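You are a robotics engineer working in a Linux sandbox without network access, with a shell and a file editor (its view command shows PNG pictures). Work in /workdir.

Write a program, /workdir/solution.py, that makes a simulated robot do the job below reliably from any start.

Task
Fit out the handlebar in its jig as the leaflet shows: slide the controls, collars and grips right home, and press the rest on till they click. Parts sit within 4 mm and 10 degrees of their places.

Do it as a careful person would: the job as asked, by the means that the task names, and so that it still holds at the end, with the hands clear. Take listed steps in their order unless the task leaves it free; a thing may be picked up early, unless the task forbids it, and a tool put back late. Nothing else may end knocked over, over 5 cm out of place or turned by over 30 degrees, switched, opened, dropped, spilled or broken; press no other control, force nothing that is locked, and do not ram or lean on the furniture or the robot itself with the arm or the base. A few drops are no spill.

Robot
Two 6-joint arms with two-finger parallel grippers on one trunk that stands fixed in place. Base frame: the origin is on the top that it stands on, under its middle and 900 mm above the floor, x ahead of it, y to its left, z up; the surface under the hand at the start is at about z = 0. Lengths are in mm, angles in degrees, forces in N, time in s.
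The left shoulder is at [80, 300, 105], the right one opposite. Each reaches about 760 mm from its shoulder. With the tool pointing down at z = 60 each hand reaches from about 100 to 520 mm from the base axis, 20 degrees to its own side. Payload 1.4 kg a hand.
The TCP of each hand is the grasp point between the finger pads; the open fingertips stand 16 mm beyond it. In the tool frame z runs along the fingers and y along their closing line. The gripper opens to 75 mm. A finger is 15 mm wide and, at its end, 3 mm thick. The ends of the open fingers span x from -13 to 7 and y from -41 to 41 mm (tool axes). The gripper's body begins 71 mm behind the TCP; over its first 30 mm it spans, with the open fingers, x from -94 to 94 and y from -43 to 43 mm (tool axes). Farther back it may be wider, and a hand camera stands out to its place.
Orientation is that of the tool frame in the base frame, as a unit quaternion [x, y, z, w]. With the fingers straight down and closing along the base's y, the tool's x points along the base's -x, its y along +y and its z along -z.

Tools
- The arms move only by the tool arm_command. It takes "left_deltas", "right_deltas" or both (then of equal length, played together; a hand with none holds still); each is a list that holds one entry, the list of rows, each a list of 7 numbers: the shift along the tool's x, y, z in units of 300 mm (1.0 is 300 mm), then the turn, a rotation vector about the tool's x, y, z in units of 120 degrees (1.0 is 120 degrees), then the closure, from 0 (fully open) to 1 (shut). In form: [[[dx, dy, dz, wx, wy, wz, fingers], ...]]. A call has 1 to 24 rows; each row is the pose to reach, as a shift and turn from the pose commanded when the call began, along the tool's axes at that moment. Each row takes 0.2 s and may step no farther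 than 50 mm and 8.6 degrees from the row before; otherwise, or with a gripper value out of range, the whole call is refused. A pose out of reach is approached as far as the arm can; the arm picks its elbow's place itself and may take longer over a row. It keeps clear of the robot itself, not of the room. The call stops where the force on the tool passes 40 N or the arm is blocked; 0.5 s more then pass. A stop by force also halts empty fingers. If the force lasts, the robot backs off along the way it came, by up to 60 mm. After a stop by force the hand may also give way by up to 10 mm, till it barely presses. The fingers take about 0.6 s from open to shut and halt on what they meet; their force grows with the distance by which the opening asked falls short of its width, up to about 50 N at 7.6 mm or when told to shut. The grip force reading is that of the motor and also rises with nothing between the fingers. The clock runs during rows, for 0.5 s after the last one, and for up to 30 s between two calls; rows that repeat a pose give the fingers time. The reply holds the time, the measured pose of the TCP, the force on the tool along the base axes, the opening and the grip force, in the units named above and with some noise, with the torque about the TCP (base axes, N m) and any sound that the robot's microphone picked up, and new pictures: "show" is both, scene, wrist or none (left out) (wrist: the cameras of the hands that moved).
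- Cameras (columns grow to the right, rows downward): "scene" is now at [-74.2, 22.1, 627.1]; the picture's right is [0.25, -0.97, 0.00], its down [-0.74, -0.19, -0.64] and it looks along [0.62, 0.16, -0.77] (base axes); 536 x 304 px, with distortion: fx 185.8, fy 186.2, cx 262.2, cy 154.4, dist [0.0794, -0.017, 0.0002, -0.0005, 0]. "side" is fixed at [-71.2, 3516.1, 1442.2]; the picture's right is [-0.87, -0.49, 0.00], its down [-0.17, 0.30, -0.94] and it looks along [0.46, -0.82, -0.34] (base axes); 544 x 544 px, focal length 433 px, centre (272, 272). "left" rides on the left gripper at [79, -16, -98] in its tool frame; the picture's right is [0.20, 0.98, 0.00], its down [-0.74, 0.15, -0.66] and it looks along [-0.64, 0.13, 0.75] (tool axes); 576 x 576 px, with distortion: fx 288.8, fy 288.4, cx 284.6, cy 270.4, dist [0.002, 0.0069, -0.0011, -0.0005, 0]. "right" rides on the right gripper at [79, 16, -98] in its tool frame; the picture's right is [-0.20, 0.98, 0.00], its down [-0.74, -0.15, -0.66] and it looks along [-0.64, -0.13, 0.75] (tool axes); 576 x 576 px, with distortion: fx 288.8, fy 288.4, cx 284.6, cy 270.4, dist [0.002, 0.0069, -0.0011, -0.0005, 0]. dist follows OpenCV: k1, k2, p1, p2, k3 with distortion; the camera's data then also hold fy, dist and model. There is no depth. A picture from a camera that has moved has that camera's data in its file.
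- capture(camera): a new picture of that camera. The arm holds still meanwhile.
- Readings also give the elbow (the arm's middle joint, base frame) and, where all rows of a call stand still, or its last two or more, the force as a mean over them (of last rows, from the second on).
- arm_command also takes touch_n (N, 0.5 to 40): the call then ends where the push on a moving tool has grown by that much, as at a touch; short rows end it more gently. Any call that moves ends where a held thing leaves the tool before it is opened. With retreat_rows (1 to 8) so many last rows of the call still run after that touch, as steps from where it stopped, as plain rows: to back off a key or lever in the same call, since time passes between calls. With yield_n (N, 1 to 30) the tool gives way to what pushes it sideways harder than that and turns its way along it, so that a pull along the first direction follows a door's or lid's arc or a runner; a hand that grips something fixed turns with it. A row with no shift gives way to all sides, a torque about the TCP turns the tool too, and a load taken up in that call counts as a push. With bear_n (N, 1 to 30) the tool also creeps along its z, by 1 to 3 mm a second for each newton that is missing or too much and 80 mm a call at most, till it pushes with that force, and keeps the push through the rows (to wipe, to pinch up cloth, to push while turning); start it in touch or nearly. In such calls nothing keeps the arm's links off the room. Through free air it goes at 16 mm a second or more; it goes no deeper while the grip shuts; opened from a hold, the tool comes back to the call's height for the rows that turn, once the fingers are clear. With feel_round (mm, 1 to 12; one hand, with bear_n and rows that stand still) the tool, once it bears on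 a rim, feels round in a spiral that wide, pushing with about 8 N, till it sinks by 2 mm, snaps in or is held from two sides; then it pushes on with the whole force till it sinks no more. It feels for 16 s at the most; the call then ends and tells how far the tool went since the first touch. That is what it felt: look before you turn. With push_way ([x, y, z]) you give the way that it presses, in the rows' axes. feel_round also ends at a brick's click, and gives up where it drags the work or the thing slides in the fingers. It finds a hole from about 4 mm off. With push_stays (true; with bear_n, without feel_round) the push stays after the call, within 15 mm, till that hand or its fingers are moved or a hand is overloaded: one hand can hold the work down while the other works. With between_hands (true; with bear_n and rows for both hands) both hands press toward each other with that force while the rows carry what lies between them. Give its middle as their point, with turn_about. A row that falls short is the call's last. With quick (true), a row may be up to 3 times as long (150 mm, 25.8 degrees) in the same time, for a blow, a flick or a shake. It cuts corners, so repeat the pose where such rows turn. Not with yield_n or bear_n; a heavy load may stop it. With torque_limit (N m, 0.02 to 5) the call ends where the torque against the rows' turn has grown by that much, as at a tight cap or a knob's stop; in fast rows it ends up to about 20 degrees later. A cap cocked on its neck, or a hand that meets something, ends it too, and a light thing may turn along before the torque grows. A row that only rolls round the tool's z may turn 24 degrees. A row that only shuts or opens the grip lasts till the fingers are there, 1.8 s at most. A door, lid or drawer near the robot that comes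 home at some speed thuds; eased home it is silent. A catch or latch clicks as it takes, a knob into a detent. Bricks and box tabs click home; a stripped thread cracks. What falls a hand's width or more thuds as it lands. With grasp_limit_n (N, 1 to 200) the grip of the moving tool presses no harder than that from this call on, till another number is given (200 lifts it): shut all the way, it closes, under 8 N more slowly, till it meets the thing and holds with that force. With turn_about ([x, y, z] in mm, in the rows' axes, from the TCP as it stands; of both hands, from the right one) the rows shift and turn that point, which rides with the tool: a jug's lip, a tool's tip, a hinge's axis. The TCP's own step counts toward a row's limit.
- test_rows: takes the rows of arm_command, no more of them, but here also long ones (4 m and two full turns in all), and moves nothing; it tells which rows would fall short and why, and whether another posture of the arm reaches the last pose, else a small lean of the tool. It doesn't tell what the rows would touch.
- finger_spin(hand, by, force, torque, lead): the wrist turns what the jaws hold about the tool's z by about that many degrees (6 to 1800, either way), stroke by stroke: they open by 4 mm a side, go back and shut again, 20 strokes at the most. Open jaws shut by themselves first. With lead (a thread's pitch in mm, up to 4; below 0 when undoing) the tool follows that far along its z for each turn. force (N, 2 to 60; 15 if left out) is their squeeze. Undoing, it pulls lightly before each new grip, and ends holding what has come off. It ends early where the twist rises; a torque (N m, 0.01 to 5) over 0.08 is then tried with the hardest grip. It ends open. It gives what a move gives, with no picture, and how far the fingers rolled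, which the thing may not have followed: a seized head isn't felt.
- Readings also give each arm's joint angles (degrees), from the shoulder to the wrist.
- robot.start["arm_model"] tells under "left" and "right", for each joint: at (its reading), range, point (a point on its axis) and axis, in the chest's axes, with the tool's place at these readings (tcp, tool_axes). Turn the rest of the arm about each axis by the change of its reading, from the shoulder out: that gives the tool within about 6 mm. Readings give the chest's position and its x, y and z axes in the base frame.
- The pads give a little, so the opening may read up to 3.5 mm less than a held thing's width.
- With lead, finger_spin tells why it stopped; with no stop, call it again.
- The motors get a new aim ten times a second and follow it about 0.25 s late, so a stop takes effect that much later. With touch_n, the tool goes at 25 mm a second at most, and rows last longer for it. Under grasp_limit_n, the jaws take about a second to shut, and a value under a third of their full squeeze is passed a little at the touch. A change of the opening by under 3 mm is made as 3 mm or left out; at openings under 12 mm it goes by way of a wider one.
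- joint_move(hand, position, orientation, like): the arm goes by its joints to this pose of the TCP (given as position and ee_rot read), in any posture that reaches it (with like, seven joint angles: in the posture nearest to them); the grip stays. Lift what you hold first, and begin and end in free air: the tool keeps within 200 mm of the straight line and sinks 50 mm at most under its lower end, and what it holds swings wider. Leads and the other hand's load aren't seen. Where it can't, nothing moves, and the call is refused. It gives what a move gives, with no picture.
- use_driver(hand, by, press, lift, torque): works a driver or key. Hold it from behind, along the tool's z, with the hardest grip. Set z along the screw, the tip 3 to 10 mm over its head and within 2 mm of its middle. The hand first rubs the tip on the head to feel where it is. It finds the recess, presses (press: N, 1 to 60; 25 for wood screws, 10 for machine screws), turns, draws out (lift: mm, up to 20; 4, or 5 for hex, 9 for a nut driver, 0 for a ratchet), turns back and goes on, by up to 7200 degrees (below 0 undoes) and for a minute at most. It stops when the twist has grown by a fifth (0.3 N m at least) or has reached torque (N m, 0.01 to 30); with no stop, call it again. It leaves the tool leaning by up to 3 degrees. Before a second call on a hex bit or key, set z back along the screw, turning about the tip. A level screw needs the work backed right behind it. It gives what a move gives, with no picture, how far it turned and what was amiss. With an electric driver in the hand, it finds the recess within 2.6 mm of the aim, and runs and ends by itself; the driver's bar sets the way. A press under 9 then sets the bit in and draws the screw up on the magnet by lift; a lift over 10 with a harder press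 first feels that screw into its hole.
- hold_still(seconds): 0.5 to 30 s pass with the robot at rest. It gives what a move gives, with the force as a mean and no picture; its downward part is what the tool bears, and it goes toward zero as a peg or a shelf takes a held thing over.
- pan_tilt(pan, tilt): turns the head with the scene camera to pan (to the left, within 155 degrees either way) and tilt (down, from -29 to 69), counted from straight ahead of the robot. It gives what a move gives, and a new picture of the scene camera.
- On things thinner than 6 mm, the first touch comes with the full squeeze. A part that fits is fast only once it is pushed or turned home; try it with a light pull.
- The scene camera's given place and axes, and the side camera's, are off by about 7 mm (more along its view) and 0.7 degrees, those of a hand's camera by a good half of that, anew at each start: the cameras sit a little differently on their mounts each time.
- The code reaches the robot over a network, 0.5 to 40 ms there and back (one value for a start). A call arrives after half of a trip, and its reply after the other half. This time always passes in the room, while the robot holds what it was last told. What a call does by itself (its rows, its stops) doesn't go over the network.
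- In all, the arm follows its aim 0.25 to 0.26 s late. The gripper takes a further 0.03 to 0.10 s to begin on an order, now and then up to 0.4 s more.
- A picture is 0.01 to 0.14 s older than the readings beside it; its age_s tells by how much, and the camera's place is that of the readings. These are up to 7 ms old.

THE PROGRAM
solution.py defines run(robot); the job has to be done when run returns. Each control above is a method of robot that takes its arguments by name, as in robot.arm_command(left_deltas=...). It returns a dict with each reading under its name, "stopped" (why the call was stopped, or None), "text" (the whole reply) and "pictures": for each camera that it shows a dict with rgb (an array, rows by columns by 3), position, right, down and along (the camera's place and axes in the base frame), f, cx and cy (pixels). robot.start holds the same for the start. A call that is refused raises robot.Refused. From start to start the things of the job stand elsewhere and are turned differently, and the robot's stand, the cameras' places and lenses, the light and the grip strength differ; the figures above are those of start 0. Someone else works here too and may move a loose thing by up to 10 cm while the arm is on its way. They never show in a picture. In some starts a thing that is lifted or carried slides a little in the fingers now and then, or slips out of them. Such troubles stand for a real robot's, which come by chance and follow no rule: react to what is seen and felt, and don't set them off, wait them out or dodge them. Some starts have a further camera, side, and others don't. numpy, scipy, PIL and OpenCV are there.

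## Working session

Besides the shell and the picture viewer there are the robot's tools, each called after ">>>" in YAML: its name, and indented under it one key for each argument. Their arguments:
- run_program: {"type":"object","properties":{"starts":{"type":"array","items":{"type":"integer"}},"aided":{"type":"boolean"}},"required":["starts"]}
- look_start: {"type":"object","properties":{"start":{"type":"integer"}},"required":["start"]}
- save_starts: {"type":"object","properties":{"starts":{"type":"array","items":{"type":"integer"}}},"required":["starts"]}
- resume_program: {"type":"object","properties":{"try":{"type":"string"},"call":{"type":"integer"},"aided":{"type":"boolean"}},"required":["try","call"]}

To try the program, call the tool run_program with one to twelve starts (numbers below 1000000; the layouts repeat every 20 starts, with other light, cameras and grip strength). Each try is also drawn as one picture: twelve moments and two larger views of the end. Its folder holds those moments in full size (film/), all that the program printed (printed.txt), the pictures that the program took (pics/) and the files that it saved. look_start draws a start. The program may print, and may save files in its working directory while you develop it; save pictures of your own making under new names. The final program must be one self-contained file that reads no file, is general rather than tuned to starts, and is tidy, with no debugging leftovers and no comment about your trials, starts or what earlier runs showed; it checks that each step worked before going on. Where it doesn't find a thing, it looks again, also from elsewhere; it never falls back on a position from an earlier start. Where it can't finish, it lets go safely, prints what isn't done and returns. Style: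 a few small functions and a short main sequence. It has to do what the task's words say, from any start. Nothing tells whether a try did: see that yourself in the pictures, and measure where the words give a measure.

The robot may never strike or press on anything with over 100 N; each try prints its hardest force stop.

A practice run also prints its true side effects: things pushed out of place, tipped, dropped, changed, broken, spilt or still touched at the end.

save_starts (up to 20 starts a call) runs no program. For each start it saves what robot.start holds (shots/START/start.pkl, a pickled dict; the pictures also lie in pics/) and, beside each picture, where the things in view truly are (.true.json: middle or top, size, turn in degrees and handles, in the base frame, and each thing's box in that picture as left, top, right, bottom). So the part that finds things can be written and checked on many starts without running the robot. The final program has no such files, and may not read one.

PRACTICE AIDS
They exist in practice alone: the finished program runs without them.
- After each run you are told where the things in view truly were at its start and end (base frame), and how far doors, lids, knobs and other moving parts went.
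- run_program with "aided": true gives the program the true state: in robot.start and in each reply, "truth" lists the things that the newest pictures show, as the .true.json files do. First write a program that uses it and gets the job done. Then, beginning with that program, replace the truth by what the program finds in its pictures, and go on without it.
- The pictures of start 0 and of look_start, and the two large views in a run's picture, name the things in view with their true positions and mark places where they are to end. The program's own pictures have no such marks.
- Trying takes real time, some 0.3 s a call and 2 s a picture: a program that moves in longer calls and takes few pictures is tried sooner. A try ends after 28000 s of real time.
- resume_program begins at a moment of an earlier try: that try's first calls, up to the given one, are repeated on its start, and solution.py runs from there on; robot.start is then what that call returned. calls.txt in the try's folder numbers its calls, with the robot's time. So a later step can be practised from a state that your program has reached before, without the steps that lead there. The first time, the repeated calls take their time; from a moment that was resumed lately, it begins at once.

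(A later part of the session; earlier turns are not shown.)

```bash
cd /workdir; cat src/a_geometry.py src/b_things.py
```

```text
"""Fits out the handlebar in the leaflet's order.

The world frame is the jig's: origin in the middle of the bar, y along it to the left, z up. Poses are
4 x 4 matrices, lengths are in mm. Things are found by colour in the hand cameras' pictures and then
measured by fitting their outlines; the jig serves as the target that corrects the arms' readings.
"""
from contextlib import suppress

import cv2
import numpy as np
from scipy.spatial import cKDTree
from scipy.spatial.transform import Rotation

inv, norm = np.linalg.inv, np.linalg.norm
UP = np.array([0.0, 0.0, 1.0])
RANDOM = np.random.default_rng(0)


# ---------------------------------------------------------------- poses

def pose(p=(0, 0, 0), R=np.eye(3)):
    T = np.eye(4)
    T[:3, :3], T[:3, 3] = R, p
    return T


def twist(v):
    """The pose of a shift and a rotation vector."""
    return pose(v[:3], cv2.Rodrigues(np.array(v[3:], float))[0])


def between(A, B):
    """Shift and rotation vector that lead from pose A to pose B, in A's axes."""
    T = inv(A) @ B
    return np.r_[T[:3, 3], Rotation.from_matrix(T[:3, :3]).as_rotvec()]


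def turn(axis, degrees):
    return twist(np.r_[0, 0, 0, np.eye(3)["xyz".index(axis)] * np.radians(degrees)])


def heading(T):
    return np.degrees(np.arctan2(T[1, 0], T[0, 0]))


def shifted(T, by):
    return pose(by) @ T


def carry(T, points):
    return np.asarray(points) @ T[:3, :3].T + T[:3, 3]


def unit(v):
    return v / (norm(v, axis=-1, keepdims=True) + 1e-12)


def doubt(mm, degrees):
    """Covariance of a pose from the spreads of its shift and its turn."""
    return np.diag(np.r_[np.ones(3) * mm, np.ones(3) * np.radians(degrees)] ** 2)


def pointing(yaw, lean, roll=0):
    """Fingers down with the camera toward the robot, then leant to the camera's side and turned."""
    return turn("z", yaw) @ turn("x", roll) @ turn("y", 180 - lean)


# ---------------------------------------------------------------- shapes

def loft(outlines, at=(0, 0, 0), axis="z"):
    """A solid through stacked outlines: its quads, its edges and the two quads that meet at each edge."""
    P = np.roll(np.array(outlines, float), "zxy".index(axis), axis=2) + at
    Q = np.roll(P, -1, axis=1)
    quads = np.stack([P[:-1], Q[:-1], Q[1:], P[1:]], 2)
    n = np.arange(quads[..., 0, 0].size).reshape(quads.shape[:2])
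    edges = np.r_[np.stack([P[1:-1], Q[1:-1]], 2), np.stack([P[:-1], P[1:]], 2)]
    sides = np.r_[np.stack([n[:-1], n[1:]], 2), np.stack([np.roll(n, 1, 1), n], 2)]
    return quads.reshape(-1, 4, 3), edges.reshape(-1, 2, 3), sides.reshape(-1, 2)


def lathe(profile, at=(0, 0, 0), axis="z", start=0.0, n=28):
    """A round solid from (radius, height) pairs; a start angle leaves a flat on it."""
    a = np.linspace(start, 2 * np.pi - start, n, endpoint=start > 0)
    return loft([np.c_[r * np.cos(a), r * np.sin(a), np.full(n, h)] for r, h in profile], at, axis)


def oblong(profile, at=(0, 0, 0)):
    """A solid from (half length, half width, height) triples."""
    return loft([[(a, b, h), (-a, b, h), (-a, -b, h), (a, -b, h)] for a, b, h in profile], at)


def box(x0, x1, half, z0, z1, y=0):
    a = (x1 - x0) / 2
    return oblong([(0, 0, z0), (a, half, z0), (a, half, z1), (0, 0, z1)], (x0 + a, y, 0))


def rounded_box(x0, x1, half, z0, z1, r):
    bend = np.radians([0, 30, 60, 90])
    a = np.concatenate([bend + k * np.pi / 2 for k in range(4)])
    corners = np.repeat([(1, 1), (-1, 1), (-1, -1), (1, -1)], 4, axis=0) * ((x1 - x0) / 2 - r, half - r)
    levels = [(0, 0, z0)] + [(1, r * np.sin(b), z0 + r - r * np.cos(b)) for b in bend]
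    levels += [(1, r * np.cos(b), z1 - r + r * np.sin(b)) for b in bend] + [(0, 0, z1)]
    return loft([np.c_[k * corners + s * np.c_[np.cos(a), np.sin(a)], np.full(16, h)] for k, s, h in levels],
                ((x0 + x1) / 2, 0, 0))


def tube(outer, inner, half, flat=np.inf):
    """A tube along y, whose bore may have a flat at its top."""
    a = np.arange(28) * np.pi / 14
    skin, bore = (np.c_[np.minimum(r * np.cos(a), top), r * np.sin(a)] for r, top in ((outer, np.inf), (inner, flat)))
    stations = (bore, -half), (skin, -half), (skin, half), (bore, half), (bore, -half), (skin, -half)
    return loft([np.c_[outline, np.full(28, y)] for outline, y in stations], axis="y")


def dome(r, z0, z1, top):
    return [(0, z0), (r, z0)] + [(r * np.cos(a), z1 + (top - z1) * np.sin(a)) for a in np.linspace(0, np.pi / 2, 7)]


def rod(path, r):
    """A round rod along level points (x, y, z) that run in y."""
    a = np.arange(12) * np.pi / 6
    stations = [(path[0], 0)] + [(p, r) for p in path] + [(path[-1], 0)]
    return loft([np.c_[z + s * np.cos(a), x + s * np.sin(a), np.full(12, y)] for (x, y, z), s in stations], axis="y")


def dotted(quads):
    """Points about 3 mm apart all over the quads."""
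    def dots(a, b, c, d):
        s, t = (np.linspace(0, 1, 2 + int(max(norm(u), norm(v)) / 3)) for u, v in ((b - a, c - d), (d - a, c - b)))
        s, t = s[:, None, None], t[:, None]
        return ((a + s * (b - a)) * (1 - t) + (d + s * (c - d)) * t).reshape(-1, 3)
    points = np.concatenate([dots(*quad) for quad in quads])
    return points[np.unique(np.round(points / 2.5), axis=0, return_index=True)[1]]


class Shape:
    """Solids that form one rigid thing."""

    def __init__(self, *solids):
        starts = np.cumsum([0] + [len(solid[0]) for solid in solids])
        self.quads = np.concatenate([solid[0] for solid in solids])
        self.edges = np.concatenate([solid[1] for solid in solids])
        self.sides = np.concatenate([solid[2] + start for solid, start in zip(solids, starts)])
        self.normals = unit(np.cross(self.quads[:, 2] - self.quads[:, 0], self.quads[:, 3] - self.quads[:, 1]))
        self.real = (norm(self.normals[self.sides], axis=2) > 0.5).all(1)
        self.real &= norm(self.edges[:, 0] - self.edges[:, 1], axis=1) > 1e-6
        self.sharp = self.normals[self.sides].prod(1).sum(1) < 0.8
        self.skin, self.skins = dotted(self.quads), [dotted(solid[0]) for solid in solids]

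    def facing(self, eye):
        return ((eye - self.quads[:, 0]) * self.normals).sum(1) > 1e-6

    def outline(self, eye, step):
        """Points on the rims and sharp edges that face the eye, step radians apart, with their directions."""
        front = self.facing(eye)[self.sides]
        shown = self.real & ((front[:, 0] != front[:, 1]) | (self.sharp & front.all(1)))
        a, b = self.edges[shown, 0], self.edges[shown, 1]
        length = np.cumsum(np.r_[0, norm(unit(a - eye) - unit(b - eye), axis=1)])
        t = np.interp(np.arange(step / 2, length[-1], step), length, np.arange(len(length)))
        a, b, t = a[t.astype(int)], b[t.astype(int)], t[:, None] % 1
        near = t * norm(a - eye, axis=1, keepdims=True) / norm(b - eye, axis=1, keepdims=True)
        return a + near / (1 - t + near) * (b - a), unit(b - a)


def hidden(points, blockers):
    """Which points lie behind one of the blockers (shape, pose), all in the camera's axes."""
    out, rays = np.zeros(len(points), bool), unit(points)
    for shape, T in blockers:
        front = shape.facing(inv(T)[:3, 3])
        quads, normals = carry(T, shape.quads[front]), shape.normals[front] @ T[:3, :3].T
        middle = unit(quads.sum((0, 1)))
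        cone = (unit(quads) @ middle).min(initial=1)
        near = np.flatnonzero(~out & ((rays @ middle >= cone) | (cone < 0.1)))
        behind = points[near] @ normals.T < (normals * quads[:, 0]).sum(1) - 0.15
        for k in range(4):
            behind &= points[near] @ np.cross(quads[:, k], quads[:, (k + 1) % 4]).T <= 0
        out[near] = behind.any(1)
    return out


# ---------------------------------------------------------------- the hand, the jig and the parts

def finger(side):
    sections = [(-69, 0, 0, 3, 0), (-69, -94, 6.3, 3, 27), (-58, -90, 6.3, 3, 26), (-45, -60.3, 6.3, 3.1, 19),
                (-10.3, -28.6, 6.3, 0.8, 6.7), (16, -5.4, 6.7, -0.1, 2.6), (16, 0, 0, 1, 0)]
    return Shape(loft([[(x1, side * (gap + thick), z), (x0, side * (gap + thick), z), (x0, side * gap, z),
                        (x1, side * gap, z)][::side] for z, x0, x1, gap, thick in sections]))


FINGERS = {side: finger(side) for side in (1, -1)}
PALM = Shape(box(-94, 8, 50, -101, -62), lathe([(0, -210), (38, -210), (38, -101), (0, -101)], (-44, 0, 0)))
CAMERA = Shape(box(-13, 13, 13, -24, 2))
FINGERTIP, FINGER_CORNER, WRIST = pose((0.6, 0, 16)), pose((6, 0, 16)), np.array([-44, 0, -166])


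def fingers(opening):
    return [(shape, pose((0, side * opening / 2, 0))) for side, shape in FINGERS.items()]


def hand(opening):
    return fingers(opening) + [(PALM, np.eye(4))]


MAT = -82.0          # height of the mat under the bar
TABLE = -94.0        # height of the table that the mat's board and the robot stand on
AHEAD = 178.0        # foot of the leaflet, which leans back by 1 in 5
LEAFLET = -250, 170  # its right and its left edge
TUBE_END = 208.0     # end of the bar's tube, out of which a tapered plug stands
BAR_END = 210.0
RIM = 5.2            # height of the rims round the sockets

JIG = Shape(
    rounded_box(-51.5, 42, 34, -19.3, 12, 2),
    rounded_box(42, 82, 54, -9.5, -4.5, 1.5),
    lathe([(0, -TUBE_END), (11, -TUBE_END), (11, TUBE_END), (0, TUBE_END)], axis="y", start=np.arccos(8.5 / 11)),
    lathe([(0, -BAR_END), (8.1, -BAR_END), (9.3, -TUBE_END)], axis="y"),
    lathe([(9.3, TUBE_END), (8.1, BAR_END), (0, BAR_END)], axis="y"),
    lathe([(0, -56), (15, -56), (15, -34)], axis="y"),
    lathe([(15, 34), (15, 56), (0, 56)], axis="y"),
    oblong([(28.1, 23.1, 12), (28.1, 23.1, 16.3), (25.9, 20.9, 16.3), (25.9, 20.9, 12)], (6, 0, 0)),
    oblong([(10.2, 10.2, -4.5), (10.2, 10.2, 0.3), (7.8, 7.8, 0.3), (7.8, 7.8, -4.5)], (67, 0, 0)),
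    lathe([(9.7, 12), (9.7, 16.3), (7.8, 16.3), (7.8, 12)], (-40, 0, 0)),
    *[lathe([(9.7, -4.5), (9.7, -0.6), (7.7, -0.6), (7.7, -4.5)], (66.8, y, 0)) for y in (42, -42)],
    *[box(-0.3, 12.3, 1.1, 11, 12.2, y) for y in (-6, -2, 2, 6)])

BACKDROP = Shape(box(-33, 33, 33, MAT, -19),             # the jig's post and the leaflet
                 loft([[(x + 3, LEAFLET[1], z), (x, LEAFLET[1], z), (x, LEAFLET[0], z), (x + 3, LEAFLET[0], z)]
                       for x, z in ((AHEAD - 4, MAT), (AHEAD + 46, MAT + 250))]))

BAR_DOTS = np.array([(0, side * y, 8.5) for side in (1, -1) for y in range(65, 205, 27)])
JIG_COLOURS = [(BAR_DOTS, (1.05, 1.05, 1.1)),
               (np.r_[BAR_DOTS[::2] + (24, 0, 0), BAR_DOTS[1::2] - (24, 0, 8)], (0.53, 0.67, 0.75)),
               (np.array([(x, y, 12) for x in (-45, -20, 5, 30) for y in (-28, 28)]), (0.56, 0.59, 0.64))]


def rubber(width):
    """A grip that the fingers have squashed to this width."""
    quads, edges, sides = tube(16.3, 12.6, 50)
    scale = (np.clip(width / 32.4, 0.7, 1), 1, 1)
    return Shape((quads * scale, edges * scale, sides))


RING, FOOT = tube(15.7, 12.1, 8.8, flat=9.7), box(-7.6, 7.6, 7.6, -25.6, -14.5)
SWITCH = Shape(RING, FOOT, box(-24.1, -12.9, 8.4, -3.1, 13.6), box(-24, -13.9, 5.7, 13.6, 18.5))
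BELL = Shape(lathe(dome(18.6, 18.8, 23.7, 34.5)), RING, FOOT, box(-26.8, -10, 3.9, 11.8, 14.6))
THROTTLE = Shape(RING, FOOT, box(-35.3, -14.5, 8.6, -8.3, -3.8))
BRAKE = Shape(rod([(37.3, 4.6, 1.6), (45.2, 31.4, 1.6), (40.1, 71.2, 1.6), (42.1, 104, 1.6)], 4.6),
              RING, box(14.5, 41.9, 7.5, -5.1, 4.6), FOOT)
COLLAR = Shape(tube(15.7, 11.9, 4.8))
GRIP = rubber(32.4)
CAP = Shape(lathe([(0, 0), (12.7, 0), (12.7, -7), (15.9, -7), (15.9, 5), (14, 7), (0, 7)], axis="y"))
DISPLAY = Shape(box(-19.9, -13.7, 15.3, 13, 13.8), box(-24.7, 24.7, 19.9, 0, 13.7), box(-21.7, 21.7, 16.8, 13, 13.75))
COVER = Shape(oblong([(29, 24.2, 16.1), (29, 24.2, 0), (31.9, 26.9, 0), (31.9, 26.9, 16.5), (23, 18.1, 16.5),
                      (23, 18.1, 16.1), (29, 24.2, 16.1), (29, 24.2, 0)]))
KEY = Shape(lathe([(0, 0), (6.95, 0), (6.95, 13.35), (5.4, 14), (0, 14)]))
LAMP = Shape(lathe([(0, -16), (11.2, -16), (15.8, -12), (15.8, 14.9), (13.2, 16), (0, 16)], axis="x"),
             box(-6.8, 6.8, 6.8, -23, -14))
SIGNAL = Shape(lathe(dome(10.1, 6.1, 16, 22.7)), lathe([(0, 0.5), (5.6, 0.5), (5.6, 6.1)]))


class Part:
    """A part with the colours of its first solids, its place, its height over the mat, and the holds that it allows."""

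    def __init__(self, name, shape, colours, home, height, holds):
        self.name, self.shape, self.colours, self.home, self.holds = name, shape, colours, home, holds
        self.lying = pose((0, 0, MAT + height))
        self.on_bar = norm(home[[0, 2], 3]) < 1
        self.way = np.array([0, -np.sign(home[1, 3]), 0]) if self.on_bar else -UP
        self.entry = TUBE_END - abs(home[1, 3]) - shape.skin[:, 1].min() if self.on_bar else RIM
        along = self.way @ home[:3, :3]
        self.nose = along * (shape.skin @ along).max()
        self.soft, self.round, self.clicks = shape is GRIP, shape in (KEY, SIGNAL), shape is CAP or not self.on_bar
        self.cradled, self.spins = shape not in (DISPLAY, COVER, KEY), np.array([1, 1, 0.01 if self.round else 1])
        self.slack, self.grey = 16 if self.on_bar else 20 if shape is COVER else 12, np.ptp(colours[0]) < 0.1
        self.pose, self.found_at, self.taken_at, self.goal = None, None, None, home
        self.due, self.caught, self.fitted = False, False, False
        self.tries, self.presses, self.heard, self.shunned = 0, 0, 0, []

    def unsure(self, mm, degrees):
        """Covariance of its pose where it rests. The brake lever's weight tips it; a round part shows no spin."""
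        if self.engaged():
            return doubt(1 + 1.5 * abs(self.way), self.spins * (3, 3 + 5 * (self.shape is BRAKE), 3))
        return doubt((mm, mm, 1), self.spins * (0.7, 0.7 + 5 * (self.shape is BRAKE), degrees))

    def levelled(self):
        """Its pose with the scatter of the measurement taken out, where it is in its fitting or on the mat."""
        if self.engaged():
            return self.before_home(1 if self.clicks else self.shortfall())
        if self.pose[2, 3] > self.lying[2, 3] + 20:
            return self.pose
        return pose((*self.pose[:2, 3], 0)) @ turn("z", 0 if self.round else heading(self.pose)) @ self.lying

    def before_home(self, distance):
        return shifted(self.home, -self.way * distance)

    def at_rest(self):
        """Its pose once it is fitted: a ring hangs in its play, and the brake lever droops."""
        height = -0.6 * (not self.clicks) if self.on_bar else 0.6
        return shifted(self.home, UP * height) @ turn("y", 10 * (self.shape is BRAKE))

    def shortfall(self):
        """How far it still has to go along its way."""
        return (self.home[:3, 3] - self.pose[:3, 3]) @ self.way

    def engaged(self):
        """Whether the bar or its socket has caught it, and it is still there."""
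        if not self.caught or self.pose is None:
            return False
        return self.shortfall() < self.entry + 3 and norm(np.cross(self.pose[:3, 3] - self.home[:3, 3], self.way)) < 7

    def forget(self):
        """Drops its pose, so that it is looked for again, unless it is caught in its place."""
        self.pose = self.pose if self.engaged() else None

    def seated(self):
        return norm(self.pose[:3, 3] - self.home[:3, 3]) < 4

    def astray(self):
        """Whether it lies loose, away from where it was first found."""
        loose = self.pose is not None and not (self.cradled or self.caught)
        return loose and norm(self.pose[:3, 3] - self.found_at[:3, 3]) > 10

    def choices(self):
        """The ways to take it, with makeshift ones if it is astray; or to set the shut fingers on it for its click."""
        (x, y, top), leans = self.shape.skin.max(0), (0, 15, 30, -15, 45)
        if self.astray():
            return self.holds + [hold for roll in (0, 10, -10) for end in (0, 1, -1) for hold in
                                 holds((0, end * (y - 5), 8), 2 * x, [-90, 90], leans, roll)
                                 + holds((end * (x - 5), 0, 8), 2 * y, [0], leans, roll)]
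        if not (self.clicks and self.engaged()):
            return self.holds
        if self.on_bar:
            return holds((0, 5.5, -4), 31.4, [-90], [20, 14])
        return holds((0, 0, top + 5), 0, range(0, 360, 30), [6, 12, 18], by=FINGER_CORNER)


def holds(place, width, yaws, leans, roll=0, by=FINGERTIP):
    """Poses of the tool that bring its fingertips to a place in a part's frame, with the widths held, best first."""
    return [(pose(place) @ pointing(yaw, lean, roll) @ inv(by), width) for lean in leans for yaw in yaws]


def leaflet():
    """The parts in the leaflet's order."""
    def pair(name, shape, colours, y, hold):
        return [Part(f"{side} {name}", shape, colours, turn("z", yaw) @ pose((0, y, 0)), 16.6, hold)
                for side, yaw in (("right", 180), ("left", 0))]
    leans, round_about = (10, 15, 20, 25, 30, 0), range(-120, 121, 15)
    iron, steel = (0.38, 0.4, 0.43), (0.64, 0.66, 0.7)
    return [
        Part("light switch", SWITCH, [(0.17, 0.36, 0.58)], pose((0, -65, 0)), 26,
             holds((-4.2, 0, -6), 39.8, [90], [20, 25, 30], 2)),
        Part("bell", BELL, [(0.72, 0.61, 0.3)], pose((0, 65, 0)), 26, holds((0, 0, 19), 37.2, [-90], [15])),
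        Part("throttle", THROTTLE, [(0.68, 0.14, 0.09)], pose((0, -83, 0)), 26,
             holds((-10, 0, -12), 51.4, [90], [38])),
        Part("brake lever", BRAKE, [(0.8, 0.82, 0.85), iron, steel], pose((0, 83, 0)), 26,
             holds((13.3, 1.2, -7.5), 58.8, [-90], [36, 34])),
        *pair("collar", COLLAR, [(0.14, 0.48, 0.29)], 97, holds((0, 2, -3), 31.4, [-90], [30, 20, 10])),
        *pair("grip", GRIP, [(0.62, 0.39, 0.21)], 152, holds((0, 0, -7), 32.6, [-90], [20])),
        *pair("end cap", CAP, [(0.54, 0.13, 0.08)], BAR_END,
              holds((0, 4.3, -2.7), 31.4, [-90], [18, 13]) + holds((0, 4.3, -1.5), 31.4, [-90], [16])),
        Part("display", DISPLAY, [(0.48, 0.91, 0.63)], pose((6, 0, 12)), 0.4,
             holds((0, 0, 10.7), 49.6, [-90], leans, 2.5) + holds((0, 0, 10.7), 49.6, [90], leans, -2.5)
             + holds((0, 0, 10.3), 39.8, [0, 180], leans)),
        Part("cover", COVER, [(0.99, 0.62, 0.43)], pose((6, 0, 12)), 1,
             holds((0, 0, 7), 53.8, [0, 180], leans) + holds((0, 0, 7), 63.8, [-90, 90], leans)),
        Part("key", KEY, [(0.31, 0.62, 0.45)], pose((-40, 0, 12)), 1.7,
             holds((0, 0, 10), 13.6, round_about, leans[:4])),
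        Part("lamp", LAMP, [(0.16, 0.17, 0.18)], pose((67, 0, 18.5)), 24,
             holds((0, 0, -5), 32, [-90, 90], leans) + holds((0, 0, -6), 31.6, [0, 180], leans)),
        *[Part(f"{side} signal", SIGNAL, [(0.92, 0.74, 0.37)], pose((66.8, y, -4.5)), 1.2,
               holds((0, 0, 10), 19.2, round_about, leans[:5])) for side, y in (("right", -42), ("left", 42))]]


def steps(parts):
    """The parts one by one, but the end caps together: pressed against each other, they don't push the jig along."""
    caps = [part for part in parts if part.shape is CAP]
    return [caps if part in caps else [part] for part in parts if part is not caps[1]]
```

```bash
cd /workdir; cat src/c_picture.py src/d_arm.py
```

```text
# ---------------------------------------------------------------- pictures

class Picture:
    """An undistorted picture of a hand camera. Poses and points are in the camera's axes."""

    def __init__(self, shot):
        self.f = np.array([shot["f"], shot.get("fy", shot["f"])])
        self.centre = np.array([shot["cx"], shot["cy"]]) - 0.5
        self.size = shot["rgb"].shape[1::-1]
        K = np.array([[self.f[0], 0, self.centre[0]], [0, self.f[1], self.centre[1]], [0, 0, 1]])
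        maps = cv2.initUndistortRectifyMap(K, np.array(shot.get("dist", np.zeros(5))), None, K, self.size, cv2.CV_32FC1)
        self.rgb = cv2.remap(shot["rgb"], *maps, cv2.INTER_CUBIC, borderMode=cv2.BORDER_REPLICATE)
        tone = cv2.GaussianBlur(np.sqrt(self.rgb.astype(np.float32) + 10), (0, 0), 0.7)
        self.gx, self.gy = cv2.Scharr(tone, -1, 1, 0) / 32, cv2.Scharr(tone, -1, 0, 1) / 32
        xx, yy, xy = (self.gx ** 2).sum(2), (self.gy ** 2).sum(2), (self.gx * self.gy).sum(2)
        grain = np.dstack([xx - yy, 2 * xy]) / (xx + yy + 0.1)[..., None]
        self.grain = {blur: cv2.GaussianBlur(grain, (0, 0), blur) for blur in (4, 2, 1)}

    def project(self, points):
        return points[..., :2] / np.maximum(points[..., 2:], 1e-3) * self.f + self.centre

    def likeness(self, colour, width):
        """How like the colour each pixel is, in patches up to this width. The brightest grey is taken for white."""
        rgb, colour = cv2.GaussianBlur(self.rgb.astype(np.float32), (0, 0), 1) + 8, np.float32(colour)
        rgb /= rgb[rgb.min(2) >= np.percentile(rgb.min(2), 85)].mean(0)
        value = rgb.max(2)
        tint = ((rgb / value[..., None] - colour / colour.max()) ** 2).sum(2)
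        like = np.exp(-tint / 0.07 - np.log(value / colour.max()) ** 2 / 0.3)
        return cv2.morphologyEx(like, cv2.MORPH_TOPHAT, np.ones((width, width)))

    def uncovered(self, blockers):
        """1 for each pixel that shows none of the blockers, else 0."""
        mask = np.ones(self.size[::-1], np.float32)
        for shape, T in blockers:
            quads = carry(T, shape.quads[shape.facing(inv(T)[:3, 3])])
            for quad in np.int32(self.project(quads[(quads[..., 2] > 5).all(1)]).round()):
                cv2.fillConvexPoly(mask, quad, 0)
        return mask

    def visible(self, group, T, others):
        """Outline points of a group of (shape, pose) at T that are in plain view, with the edges' normals."""
        placed, found = [(shape, T @ at) for shape, at in group], []
        for shape, at in placed:
            points, ways = shape.outline(inv(at)[:3, 3], 3.5 / self.f[0])
            found.append(np.c_[carry(at, points), ways @ at[:3, :3].T])
        found = np.concatenate(found)
        pixels = self.project(found[:, :3])
        found = found[(found[:, 2] > 30) & ((pixels > 5) & (pixels < np.subtract(self.size, 6))).all(1)]
        points, ways = np.hsplit(found[~hidden(found[:, :3], placed + others)], 2)
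        along = unit(ways[:, :2] * points[:, 2:] - points[:, :2] * ways[:, 2:])
        return carry(inv(T), points), np.c_[-along[:, 1], along[:, 0]]

    def slopes(self, points, normals, T):
        """How many pixels each point moves along its normal as T shifts and turns."""
        seen = carry(T, points)
        slope = normals * self.f / seen[:, 2:]
        slope = np.c_[slope, -(slope * seen[:, :2]).sum(1) / seen[:, 2]] @ T[:3, :3]
        return np.c_[slope, np.cross(points, slope)]

    def search(self, points, normals, T, spread):
        """The pose within the spread round T at which most points fall on edges of their own direction."""
        keep, root = slice(None, None, 1 + len(points) // 200), np.linalg.cholesky(spread)
        points, (a, b), J = points[keep], normals[keep].T, self.slopes(points, normals, T)[keep] @ root
        moves = np.concatenate([np.tile(np.eye(3)[:, None], (1, len(points), 1)), np.cross(np.eye(3)[:, None], points)])
        moves, best = root.T @ (moves @ T[:3, :3].T).reshape(6, -1), np.zeros((1, 6))
        for blur, jitter, share in ((4, 30, 1.1), (4, 4, 0.5), (2, 2, 0.5), (2, 1, 0.5), (1, 0.7, 0.5), (1, 0.4, 0.5)):
            steps = np.linalg.cholesky(inv(np.eye(6) / share ** 2 + J.T @ J / len(J) / jitter ** 2))
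            tries = np.r_[best, best[RANDOM.integers(len(best), size=1000)] + RANDOM.normal(size=(1000, 6)) @ steps.T]
            pixels = self.project(np.float32(carry(T, points) + (tries @ moves).reshape(len(tries), -1, 3)))
            grain = cv2.remap(self.grain[blur], np.float32(pixels), None, cv2.INTER_LINEAR)
            score = (grain[..., 0] * (a * a - b * b) + grain[..., 1] * 2 * a * b).mean(1) - 0.003 * (tries ** 2).sum(1)
            best = tries[np.argsort(-score)[:60]]
        return T @ twist(root @ best[0])

    def nearest_edges(self, pixels, normals, reach):
        """How far along each normal the likeliest edge lies, and its strength."""
        steps = np.arange(-np.ceil(reach) - 1, np.ceil(reach) + 1.5)
        places = (pixels[:, None] + steps[:, None] * normals[:, None]).astype(np.float32)
        gx, gy = (cv2.remap(g, places, None, cv2.INTER_LINEAR) for g in (self.gx, self.gy))
        a, b = normals.T[..., None, None]
        strength = np.maximum(norm(gx * a + gy * b, axis=2) - norm(gx * b - gy * a, axis=2), 0)
        before, here, after = strength[:, :-2], strength[:, 1:-1], strength[:, 2:]
        offset = steps[1:-1] + np.clip((before - after) / np.minimum(2 * (before - 2 * here + after), -1e-9), -1, 1)
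        merit = ((here >= before) & (here > after)) * np.sqrt(here) * np.exp(-(offset / reach) ** 2)
        best = np.arange(len(pixels)), merit.argmax(1)
        return offset[best], here[best] * (merit[best] > 0)

    def fit(self, group, guess, spread, others):
        """Pose of a rigid group, its covariance, and the share of its outline that the picture bears out."""
        T, prior = guess, inv(spread)
        for stage, reach in enumerate((None, 4, 3, 2, 2, 1.5, 1.5)):
            if stage in (0, 1, 4):
                shown = self.visible(group, T, others)
                if len(shown[0]) >= 12:
                    points, normals = shown
                elif stage == 0:
                    return guess, spread, 0.0
            if reach is None:
                T = self.search(points, normals, T, spread)
                continue
            pixels = self.project(carry(T, points))
            offset, strength = self.nearest_edges(pixels, normals, reach)
            for _ in range(3):
                miss = offset + ((pixels - self.project(carry(T, points))) * normals).sum(1)
                J = self.slopes(points, normals, T)
                weight = np.minimum(strength / 0.3, 1) / (1 + (3 * miss / reach) ** 2) / 2
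                information = prior + J.T @ (J * weight[:, None])
                T = T @ twist(np.linalg.solve(information, J.T @ (weight * miss) + prior @ between(T, guess)))
        return T, inv(information), np.mean((abs(miss) < 1) & (strength > 0.1))


# ---------------------------------------------------------------- arms

JOINTS = [0, 1, 3, 4, 5, 6]
STIFFNESS = np.repeat([80e3, 10e3], 3)                   # of the joints, in N mm a radian
PLAY = np.radians([0.3, 0.3, 0.3, 0.5, 0.5, 0.7])        # what a joint's reading is off by from move to move
OPEN = 75.0


class Setback(Exception):
    """A step did not work."""


def friction(q):
    """How far friction keeps each joint behind its aim; the shoulder's grows with its load."""
    return np.radians([0.35, 0.85 + 0.75 * np.sin(q[1]), 0.9, 0.75, 0.78, 0.75])


def gape(width, more):
    """The opening that clears a thing of this width; fingers that only push stay shut."""
    return min(width + more, OPEN) if width else 0


class Arm:
    """An arm whose flaws (place of its foot, joint offsets, play) are learnt from its pictures of the jig."""

    def __init__(self, robot, side, parts):
        self.robot, self.side, self.parts, self.other = robot, side, parts, None
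        self.outward = 1 if side == "left" else -1
        model = robot.start["arm_model"][side]
        self.rest, self.ranges = np.radians(model["at"])[JOINTS], np.radians(model["range"])[JOINTS]
        pivots = np.array(model["point"])[JOINTS]
        self.axes, self.pivots = unit(np.array(model["axis"])[JOINTS]), pivots - pivots[0]
        self.tcp = pose(model["tcp"] - pivots[0], Rotation.from_matrix(np.transpose(model["tool_axes"])).as_matrix())
        self.foot = pose(pivots[0] + robot.start["chest position"])
        self.base, self.located = pose((-280, 0, TABLE)), False
        self.flaws = np.zeros(18)
        self.spread = np.diag(np.r_[30, 30, 12, np.radians([0.7, 0.7, 5] + [2] * 6), PLAY] ** 2)
        self.q, self.aim, self.lag, self.sag = self.rest, self.rest, np.zeros(6), np.zeros(6)
        self.asked, self.work, self.held, self.hold, self.width = OPEN, None, None, np.eye(4), 0
        self.note(robot.start)
        self.mount = self.find_mount(robot.start["pictures"][side])

    def note(self, reply):
        """Takes over the readings; the play of each joint that has moved is unknown again."""
        q = np.radians(reply[self.side + "_joint angles"])[JOINTS]
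        self.read = pose(reply[self.side + "_position"], Rotation.from_quat(reply[self.side + "_ee_rot"]).as_matrix())
        kept = np.r_[np.ones(12), np.exp(-abs(q - self.q) / np.radians(6))]
        self.flaws *= kept
        self.spread = self.spread * np.outer(kept, kept) + np.diag((1.02 - kept ** 2) * np.r_[np.zeros(12), PLAY] ** 2)
        self.spread[:6, :6] += doubt(0.1, 0.01)
        self.q, self.opening, self.force = q, reply[self.side + "_opening"], np.array(reply[self.side + "_force"])

    def find_mount(self, shot):
        """Where the camera truly sits on the tool, from how it sees the fingers."""
        axes = Rotation.from_matrix(np.c_[shot["right"], shot["down"], shot["along"]]).as_matrix()
        guess = inv(pose(shot["position"], axes)) @ self.read
        beyond = [(Shape(box(-110, 20, 90, -101, -50)), guess)]
        return inv(Picture(shot).fit(fingers(self.opening), guess, doubt(4, 0.3), beyond)[0])

    @property
    def limits(self):
        """The readings that the joints can reach: an offset may bring a joint's hard stop into its range."""
        return np.clip(self.ranges + (-0.035, 0.035) - self.flaws[6:12, None], *np.hsplit(self.ranges, 2))

    def chain(self, q):
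        """The tool's pose from the foot at these joint angles, and its Jacobian in the tool's axes."""
        T, axes, pivots = np.eye(4), [], []
        for axis, pivot, angle in zip(self.axes, self.pivots, q - self.rest):
            axes.append(T[:3, :3] @ axis)
            pivots.append(carry(T, pivot))
            R = cv2.Rodrigues(axis * angle)[0]
            T = T @ pose(pivot - R @ pivot, R)
        T = T @ self.tcp
        return T, np.c_[np.cross(axes, T[:3, 3] - pivots) @ T[:3, :3], axes @ T[:3, :3]].T

    def tool(self, q=None, flaws=None):
        """Where the tool truly is at these readings."""
        q, flaws = self.q if q is None else q, self.flaws if flaws is None else flaws
        return self.base @ self.foot @ twist(flaws[:6]) @ self.chain(q + flaws[6:12] + flaws[12:])[0]

    def joints(self, goal, near=None):
        """The readings at which the tool is at the goal; at a joint's limit it gives up its turn first."""
        offsets, goal = self.flaws[6:12] + self.flaws[12:], inv(self.base @ self.foot @ twist(self.flaws[:6])) @ goal
        bearing = self.axes[0, 2] * np.arctan2(goal[1, 3], goal[0, 3])
        q = np.array([bearing, 0.4, 1.8, 0.9, 1.57, 0]) if near is None else near
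        weight, (low, high) = np.repeat([1, 20], 3), self.limits.T + [[0.02], [-0.02]]
        for _ in range(30):
            T, J = self.chain(q + offsets)
            J, miss = J * weight[:, None], between(T, goal) * weight
            step = np.linalg.solve(J.T @ J + np.eye(6), J.T @ miss)
            J[:, ((q <= low) & (step < 0)) | ((q >= high) & (step > 0))] = 0
            step = np.linalg.solve(J.T @ J + np.eye(6), J.T @ miss)
            q = np.clip(q + step * min(1, 0.4 / (abs(step).max() + 1e-9)), low, high)
            if abs(step).max() < 1e-3:
                break
        return q

    def leeway(self, goal, force=np.zeros(3)):
        """Degrees left to the nearest joint limit with the tool pushing at the goal; below 0 if it is out of reach.

        An elbow that is nearly straight counts as near its limit.
        """
        q = self.joints(goal)
        miss, aims = between(self.tool(q), goal), np.array([q, q + self.load(q, force)])
        left = min(np.min([aims - self.limits[:, 0], self.limits[:, 1] - aims]), q[2] / 4 - 0.05)
        return np.degrees(left - norm(miss[3:])) - norm(miss[:3])

    def line(self, first, last):
        """Joint angles from first to last that take the tool along a straight line and turn it evenly."""
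        start, goal = self.tool(first), self.tool(last)
        way, path = between(start, goal), []
        for share in np.linspace(0, 1, 2 + int(norm(way[:3]) / 12 + abs(last - first).max() / 0.15)):
            q = first + share * (last - first)
            T = start @ twist(share * way)
            path.append(self.joints(T if norm(way[3:]) < 0.3 else pose(T[:3, 3], self.tool(q)[:3, :3]), q))
        return path

    def load(self, q, force):
        """How far the aims must lie beyond the joints for the held part, or the fingertips, to push with this force."""
        force = force @ self.tool(q)[:3, :3]
        point = (self.hold if self.held else FINGERTIP)[:3, 3]
        return self.chain(q)[1].T @ np.r_[force, np.cross(point, force)] / STIFFNESS

    def course(self, path, pace, force=np.zeros(3), shake=0.0):
        """Aims, one for each row, that lead through the joint angles of the path at pace mm a row.

        Each lies ahead by what friction and the push take. A fading shake at the end frees the joints of friction.
        """
        q, aims, paces, band = self.q, [self.aim], [], friction(path[-1])
        for goal, speed in zip(path, np.broadcast_to(pace, len(path))):
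            load = self.sag + self.load(goal, force)
            for there in np.linspace(q, goal, 2 + int(abs(goal - q).max() / 0.03))[1:]:
                self.lag, q = np.clip(self.lag + 20 * (there - q), -band, band), there
                aims.append(q + load + self.lag)
                paces.append(speed)
        poses = [self.chain(aim)[0] for aim in aims]
        steps = np.array([between(A, B) for A, B in zip(poses, poses[1:])])
        cost = np.maximum(norm(steps[:, :3], axis=1) / paces, norm(steps[:, 3:], axis=1) / 0.12)
        cost = np.cumsum(np.r_[0, cost + 1e-6])
        marks = np.linspace(0, cost[-1], 2 + int(cost[-1]))[1:]
        aims = list(np.transpose([np.interp(marks, cost, column) for column in np.transpose(aims)]))
        if shake:
            swings = np.linspace(shake, 0.85, 6) * np.tile([1, -1], 3)
            aims += [q + load + swing * band * [1, 1, -1, 1, 1, 1] for swing in swings.repeat(2)] + [q + load]
            self.lag = np.zeros(6)
        return np.clip(aims, *self.limits.T)

    def rows(self, aims):
        start, scale = self.chain(self.aim)[0], np.repeat([300, np.radians(120)], 3)
        return [[*map(float, between(start, self.chain(aim)[0]) / scale), 1 - self.asked / OPEN] for aim in aims]

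    def follow(self, path, pace, shake=0.0):
        """Moves through free air, and learns from where the joints come to rest how far they hang."""
        play({self: self.course(path, pace, shake=shake)}, wait=3)
        miss, band = self.aim - self.q - self.sag, friction(self.q) * (0.1 if shake else 1.3)
        self.lag = np.clip(miss, -band, band)
        miss = miss - self.lag
        if abs(miss).max() > np.radians(1.5):
            self.stand()
        else:
            self.sag = np.clip(self.sag + np.clip(0.7 * miss, -0.005, 0.005), -0.015, 0.015)
        if abs(miss).max() > np.radians(3) and norm(self.chain(self.q)[1][:3] @ miss) > 12:
            raise Setback("the hand met something on its way")

    def way_to(self, goal):
        return self.line(self.q, self.joints(goal, self.q))

    def move(self, goal, pace=8, shake=0.0):
        self.follow(self.way_to(goal), pace, shake)

    def stand(self):
        """Sets the aims of both arms on the joints as they stand: a stop leaves them at a pose that isn't told."""
        for arm in (self, self.other):
            arm.aim, arm.lag = arm.q, np.zeros(6)
        at, turned = self.read[:3, 3].tolist(), Rotation.from_matrix(self.read[:3, :3]).as_quat().tolist()
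        with suppress(self.robot.Refused):
            take_in([self], self.robot.joint_move(hand=self.side, position=at, orientation=turned))

    def grip(self, opening, newtons=200):
        """Sets the fingers. The robot may end the call as they let go; the opening then tells how things stand."""
        self.asked = opening
        with suppress(Setback):
            play({self: [self.aim]}, wait=2 if newtons > 50 else 9, grasp_limit_n=newtons)

    def release(self):
        """Opens the fingers with no push left on them, so that the hand stays where it is."""
        self.stand()
        self.held = None
        self.grip(gape(self.width, 10))
        self.stand()

    def learn(self, picture, group, others):
        """Corrects the flaws by a fit of the group, which stands in the world but may have been nudged."""
        def view(flaws):
            return inv(self.tool(flaws=flaws) @ self.mount)
        guess, fits = view(self.flaws), []
        J = np.transpose([between(guess, view(self.flaws + 1e-4 * e)) / 1e-4 for e in np.eye(18)])
        for nudged in (0, 1):
            before = self.spread + nudged * np.pad(doubt((4, 4, 2), (0.3, 0.3, 0.8)), (0, 12))
            T, left, quality = picture.fit(group, guess, J @ before @ J.T, others)
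            fits.append((quality - 0.07 * nudged, T, left, before))
            if quality > 0.65:
                break
        quality, T, left, before = max(fits, key=lambda fit: fit[0])
        if quality > 0.45:
            spread = J @ before @ J.T
            gain = before @ J.T @ inv(spread)
            for _ in range(3):
                self.flaws = self.flaws + gain @ between(view(self.flaws), T)
            self.spread = before - gain @ (spread - left) @ gain.T
        return quality


def take_in(arms, reply):
    """Notes the readings, and puts clicks and pops down to the parts that these arms work on.

    A pop from a part that was never pressed comes from its nearest neighbour, which then has to be fitted again.
    """
    sounds = str(reply.get("heard"))
    for arm in arms:
        arm.note(reply)
        arm.other.note(reply)
        if arm.work:
            arm.work.heard += sounds.count("snap") / len(arms)
        suspects = [part for part in arm.parts[::-1] if part.heard or (part is arm.work and part.presses)]
        if "pop" in sounds and suspects:
            part = min(suspects, key=lambda part: 0 if part is arm.work else norm(between(part.home, arm.tool())[:3]))
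            part.heard = max(part.heard - sounds.count("pop") / len(arms), 0)
            if part.fitted:
                part.fitted, part.caught = False, part.on_bar


def play(courses, wait=0, **options):
    """Takes one arm or both through their aims and then waits so many rows."""
    count, robot = max(map(len, courses.values())) + wait, next(iter(courses)).robot
    for first in range(0, count, 24):
        aims = {arm: [course[min(i, len(course) - 1)] for i in range(first, min(first + 24, count))]
                for arm, course in courses.items()}
        try:
            reply = robot.arm_command(**{arm.side + "_deltas": [arm.rows(aims[arm])] for arm in courses}, **options)
        except robot.Refused as refusal:
            raise Setback(f"a move was refused ({refusal})")
        take_in(courses, reply)
        for arm in courses:
            arm.aim = aims[arm][-1]
            if reply["stopped"] or "out of reach" in reply["text"]:
                arm.stand()
        if reply["stopped"]:
            raise Setback("the hand was stopped")
    return reply
```

```bash
cd /workdir; cat src/e_looking.py src/g_main.py
```

```text
# ---------------------------------------------------------------- looking

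FIELD = np.dstack(np.mgrid[-110:170:4, -440:440:4])      # where things are looked for


def scenery(parts, but=None):
    return [(JIG, np.eye(4))] + [(part.shape, part.pose) for part in parts if part.pose is not None and part is not but]


def obstacles(parts, but):
    return cKDTree(np.concatenate([carry(T, shape.skin) for shape, T in scenery(parts, but)]))


class View(Picture):
    """A new picture of an arm's camera, with the camera's pose in the world."""

    def __init__(self, arm):
        super().__init__(play({arm: [arm.aim]}, wait=1, show="wrist")["pictures"][arm.side])
        self.camera = arm.tool() @ arm.mount
        self.hand = [(shape, inv(arm.mount) @ T) for shape, T in hand(arm.opening)]

    def blockers(self, things):
        return self.hand + [(shape, inv(self.camera) @ T) for shape, T in things]

    def shown(self, shape, T, things):
        """How much of the outline of a shape at T is in plain view."""
        return len(self.visible([(shape, np.eye(4))], inv(self.camera) @ T, self.blockers(things))[0])

    def measure(self, shape, guess, spread, things):
        """The pose of a shape near the guess, and how well the picture bears it out."""
        T, _, quality = self.fit([(shape, np.eye(4))], inv(self.camera) @ guess, spread, self.blockers(things))
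        return self.camera @ T, quality


def coverage(views, maps, points, yaws):
    """For each yaw and each place of the field, the mean of the views' maps (value, weight) at the points."""
    votes = np.zeros((len(yaws), *FIELD.shape[:2], 2), np.float32)
    for point in points:
        level, plane = np.dstack([FIELD, np.full(FIELD.shape[:2], point[2])]), 0
        for view, values in zip(views, maps):
            seen = carry(inv(view.camera), level).astype(np.float32)
            weight = (seen[..., 2:] > 30) / (1 + (seen[..., 2:] / 300) ** 4) / len(points)
            plane = plane + weight * cv2.remap(values, view.project(seen).astype(np.float32), None, cv2.INTER_LINEAR)
        for layer, yaw in zip(votes, yaws):
            layer += np.roll(plane, -np.int32(np.round(carry(turn("z", yaw), point)[:2] / 4)), (0, 1))
    return votes[..., 0] / (votes[..., 1] + 0.3)


def spot(views, colours, width, lying, yaws, things, count):
    """Scores and poses at which a thing's points fall best on their colours; the first yaw is the likeliest."""
    masks = [view.uncovered(view.blockers(things)) for view in views]
    apart = abs((yaws[:, None] - yaws + 180) % 360 - 180)
    score, found = (1 - apart[0] / 600)[:, None, None], []
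    for points, colour in colours:
        maps = [np.dstack([view.likeness(colour, width) * mask, mask]) for view, mask in zip(views, masks)]
        score = score * coverage(views, maps, carry(lying, points), yaws) ** (1 / len(colours))
    for _ in range(count):
        k, i, j = np.unravel_index(score.argmax(), score.shape)
        found.append((score[k, i, j], pose((*FIELD[i, j], 0)) @ turn("z", yaws[k]) @ lying))
        score[apart[k] <= 30, max(i - 4, 0):i + 5, max(j - 4, 0):j + 5] = 0
    return found


def find_jig(arm, view):
    """Moves the world's origin to the jig, if the picture shows it."""
    yaws = np.array(sorted(range(-40, 41, 4), key=abs))
    fits = [view.measure(JIG, T, doubt(10, 3), []) for _, T in spot([view], JIG_COLOURS, 301, np.eye(4), yaws, [], 4)]
    T, quality = max(fits, key=lambda fit: fit[1])
    if quality > 0.55 and view.shown(JIG, T, []) > 300:
        origin = pose((*T[:2, 3], 0)) @ turn("z", heading(T))
        arm.base, arm.located = inv(origin) @ arm.base, True


def find(part, views, parts, turned):
    """Looks for the part on the mat, by its colours and then by its outline. Returns whether it is there."""
    things, best, part.pose = scenery(parts, part) + [(BACKDROP, np.eye(4))] * int(part.grey), 0, None
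    yaws = heading(part.home) + turned + np.array(sorted(range(-90, 91, 15), key=abs))
    colours = [(skin[RANDOM.choice(len(skin), 24)], colour) for skin, colour in zip(part.shape.skins, part.colours)]
    width, others = 2 * max(int(np.ptp(part.shape.skins[0], axis=0).min()), 8) + 5, obstacles(parts, part)
    for score, guess in spot(views, colours, width, part.lying, yaws, things, 40):
        if score < max(0.12, 1.1 * best):
            break
        if others.query(carry(guess, part.shape.skin.mean(0)))[0] < 6:
            continue
        nearest = sorted(views, key=lambda view: -view.shown(part.shape, guess, things))[:3]
        fits = [view.measure(part.shape, guess, part.unsure(5, 10), things) for view in nearest]
        weights = np.array([quality ** 4 + 1e-6 for _, quality in fits])
        quality = np.average([quality for _, quality in fits], weights=weights)
        merit = score * quality ** 2 * (0.3 if part.on_bar and guess[1, 3] * part.way[1] > 60 else 1)
        if quality > 0.5 and merit > best:
            part.pose, best = guess @ twist(np.average([between(guess, T) for T, _ in fits], 0, weights)), merit
    return part.pose is not None


def see_jig(arm, view, parts):
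    """Corrects the arm's flaws by the view, if it shows enough of the jig and the parts that are fitted."""
    fixed = scenery([part for part in parts if part.fitted])
    loose = view.blockers(scenery([part for part in parts if not part.fitted])[1:])
    if len(view.visible(fixed, inv(view.camera), loose)[0]) > 120:
        arm.learn(view, fixed, loose)
    view.camera = arm.tool() @ arm.mount


def see_held(arm, view, parts):
    """Corrects the hold on the part in the hand, which may have slid down. A small part's size tells no distance."""
    def measured(mm, degrees, way, more):
        spread = doubt(mm, degrees * part.spins / (4 if part.round else 1)) + more * np.outer(way, way)
        vague = spread + 30 * part.round * np.outer(ray, ray)
        T, quality = view.measure(rubber(arm.opening) if part.soft else part.shape, guess, vague, scenery(parts, part))
        return guess @ twist(spread @ inv(vague) @ between(guess, T)), quality
    part, guess = arm.held, arm.tool() @ arm.hold
    ray = np.r_[unit(carry(inv(guess), view.camera[:3, 3]) - part.shape.skin.mean(0)), 0, 0, 0]
    near, far = measured(1.2, 1.5, ray, -1.2), measured(3.5, 7, np.r_[guess[2, :3], 0, 0, 0], 40)
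    T, quality = far if far[1] > near[1] + 0.2 else near
    if arm.opening < arm.width - 8 or (part.soft and quality < 0.3):
        arm.held = None
        part.forget()
        raise Setback(f"the {part.name} slipped out of the fingers")
    part.pose = T if quality > 0.45 else guess
    arm.hold = inv(arm.tool()) @ part.pose


def look(arm, parts):
    """Takes a view and learns from it where the hand and the part in it are."""
    view = View(arm)
    if arm.held:
        arm.held.pose = arm.tool() @ arm.hold
    see_jig(arm, view, parts)
    if arm.held:
        see_held(arm, view, parts)
    return view


def see_part(arm, part, spread, parts):
    """Takes a view and measures a part that is not in the hand. Returns False if the view shows that it is gone."""
    view, others = look(arm, parts), scenery(parts, part)
    T, quality = view.measure(part.shape, part.levelled(), spread, others)
    if quality > 0.45:
        part.pose = T
    return quality > 0.45 or view.shown(part.shape, part.levelled(), others) < 20


# ---------------------------------------------------------------- the job

def hand_for(part, arms, parts):
    """The arm at the part's end of the bar; for the other parts the arm that holds it, or that can take it best."""
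    if part.on_bar:
        return max(arms, key=lambda arm: arm.outward * part.home[1, 3])
    return max(arms, key=lambda arm: np.inf if arm.held is part else plan_hold(arm, part, parts)[0])


def recover(arm, parts):
    """Frees the hand after a setback. It keeps hold of a part, and stays where that part is already on."""
    arm.stand()
    if arm.held:
        with suppress(Setback):
            look(arm, parts)
    if not arm.held:
        arm.grip(max(arm.asked, gape(arm.width, 10)))
    if not (arm.held and arm.held.engaged()):
        withdraw(arm)


def persist(arms, step, parts):
    """Does one step, and after a setback goes on from how things stand."""
    team = []
    for _ in range(12):
        try:
            for arm in team:
                recover(arm, parts)
            if any(part.pose is None for part in step):
                park(arms, parts)
                survey([arm for arm in arms if not arm.held], parts)
            if any(part.pose is None for part in step):
                break
            team = [hand_for(part, arms, parts) for part in step]
            park([arm for arm in arms if arm not in team], parts)
            fit(team, step, parts)
            if all(part.fitted or not part.due for part in step):
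                return
        except Setback as setback:
            print(f"Setback: {setback}.")
    raise Setback(f"the {step[0].name} could not be {'found' if step[0].pose is None else 'fitted'}")


def clear_way(arms, parts):
    """Looks for the loose parts again. One that was moved to where the bar's parts will overhang it is carried back."""
    for part in parts:
        part.pose = part.pose if part.cradled else None
    with suppress(Setback):
        park(arms, parts)
        survey(arms, parts)
    overhang = cKDTree(np.concatenate([carry(part.home, part.shape.skin)[:, :2] for part in parts if part.on_bar]))
    for part in parts:
        if part.astray() and overhang.query(part.pose[:2, 3])[0] < 60:
            if any(plan_hold(arm, part, parts)[0] for arm in arms):
                persist(arms, [part], parts)


def put_away(arm, parts):
    """Frees the hand of a part that could not be fitted: it stays on the jig, or goes back to where it lay."""
    for _ in range(3):
        with suppress(Setback):
            recover(arm, parts)
            if arm.held and not arm.held.engaged():
                lay_down(arm, arm.held.taken_at, parts)
            break
    if arm.held:
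        arm.release()
        withdraw(arm)


def run(robot):
    parts = leaflet()
    arms = [Arm(robot, side, parts) for side in ("right", "left")]
    arms[0].other, arms[1].other = arms[::-1]
    lever = next(part for part in parts if part.shape is BRAKE)
    with suppress(Setback):
        survey(arms, parts)
    try:
        for step in steps(parts) * 2:
            if lever in step and not lever.due:
                clear_way(arms, parts)
            for part in step:
                part.due = True
            if not all(part.fitted for part in step):
                persist(arms, step, parts)
        park(arms[:1], parts)
        for _ in range(3):
            if straighten(arms[1], lever, parts) < 9.4:
                break
    except Setback as setback:
        print(f"Giving up: {setback}.")
        for arm in arms:
            with suppress(Setback):
                put_away(arm, parts)
    with suppress(Setback):
        park(arms, parts)
    missing = [part.name for part in parts if not part.fitted]
    print("Not fitted: " + ", ".join(missing) if missing else "All parts are fitted.")
```

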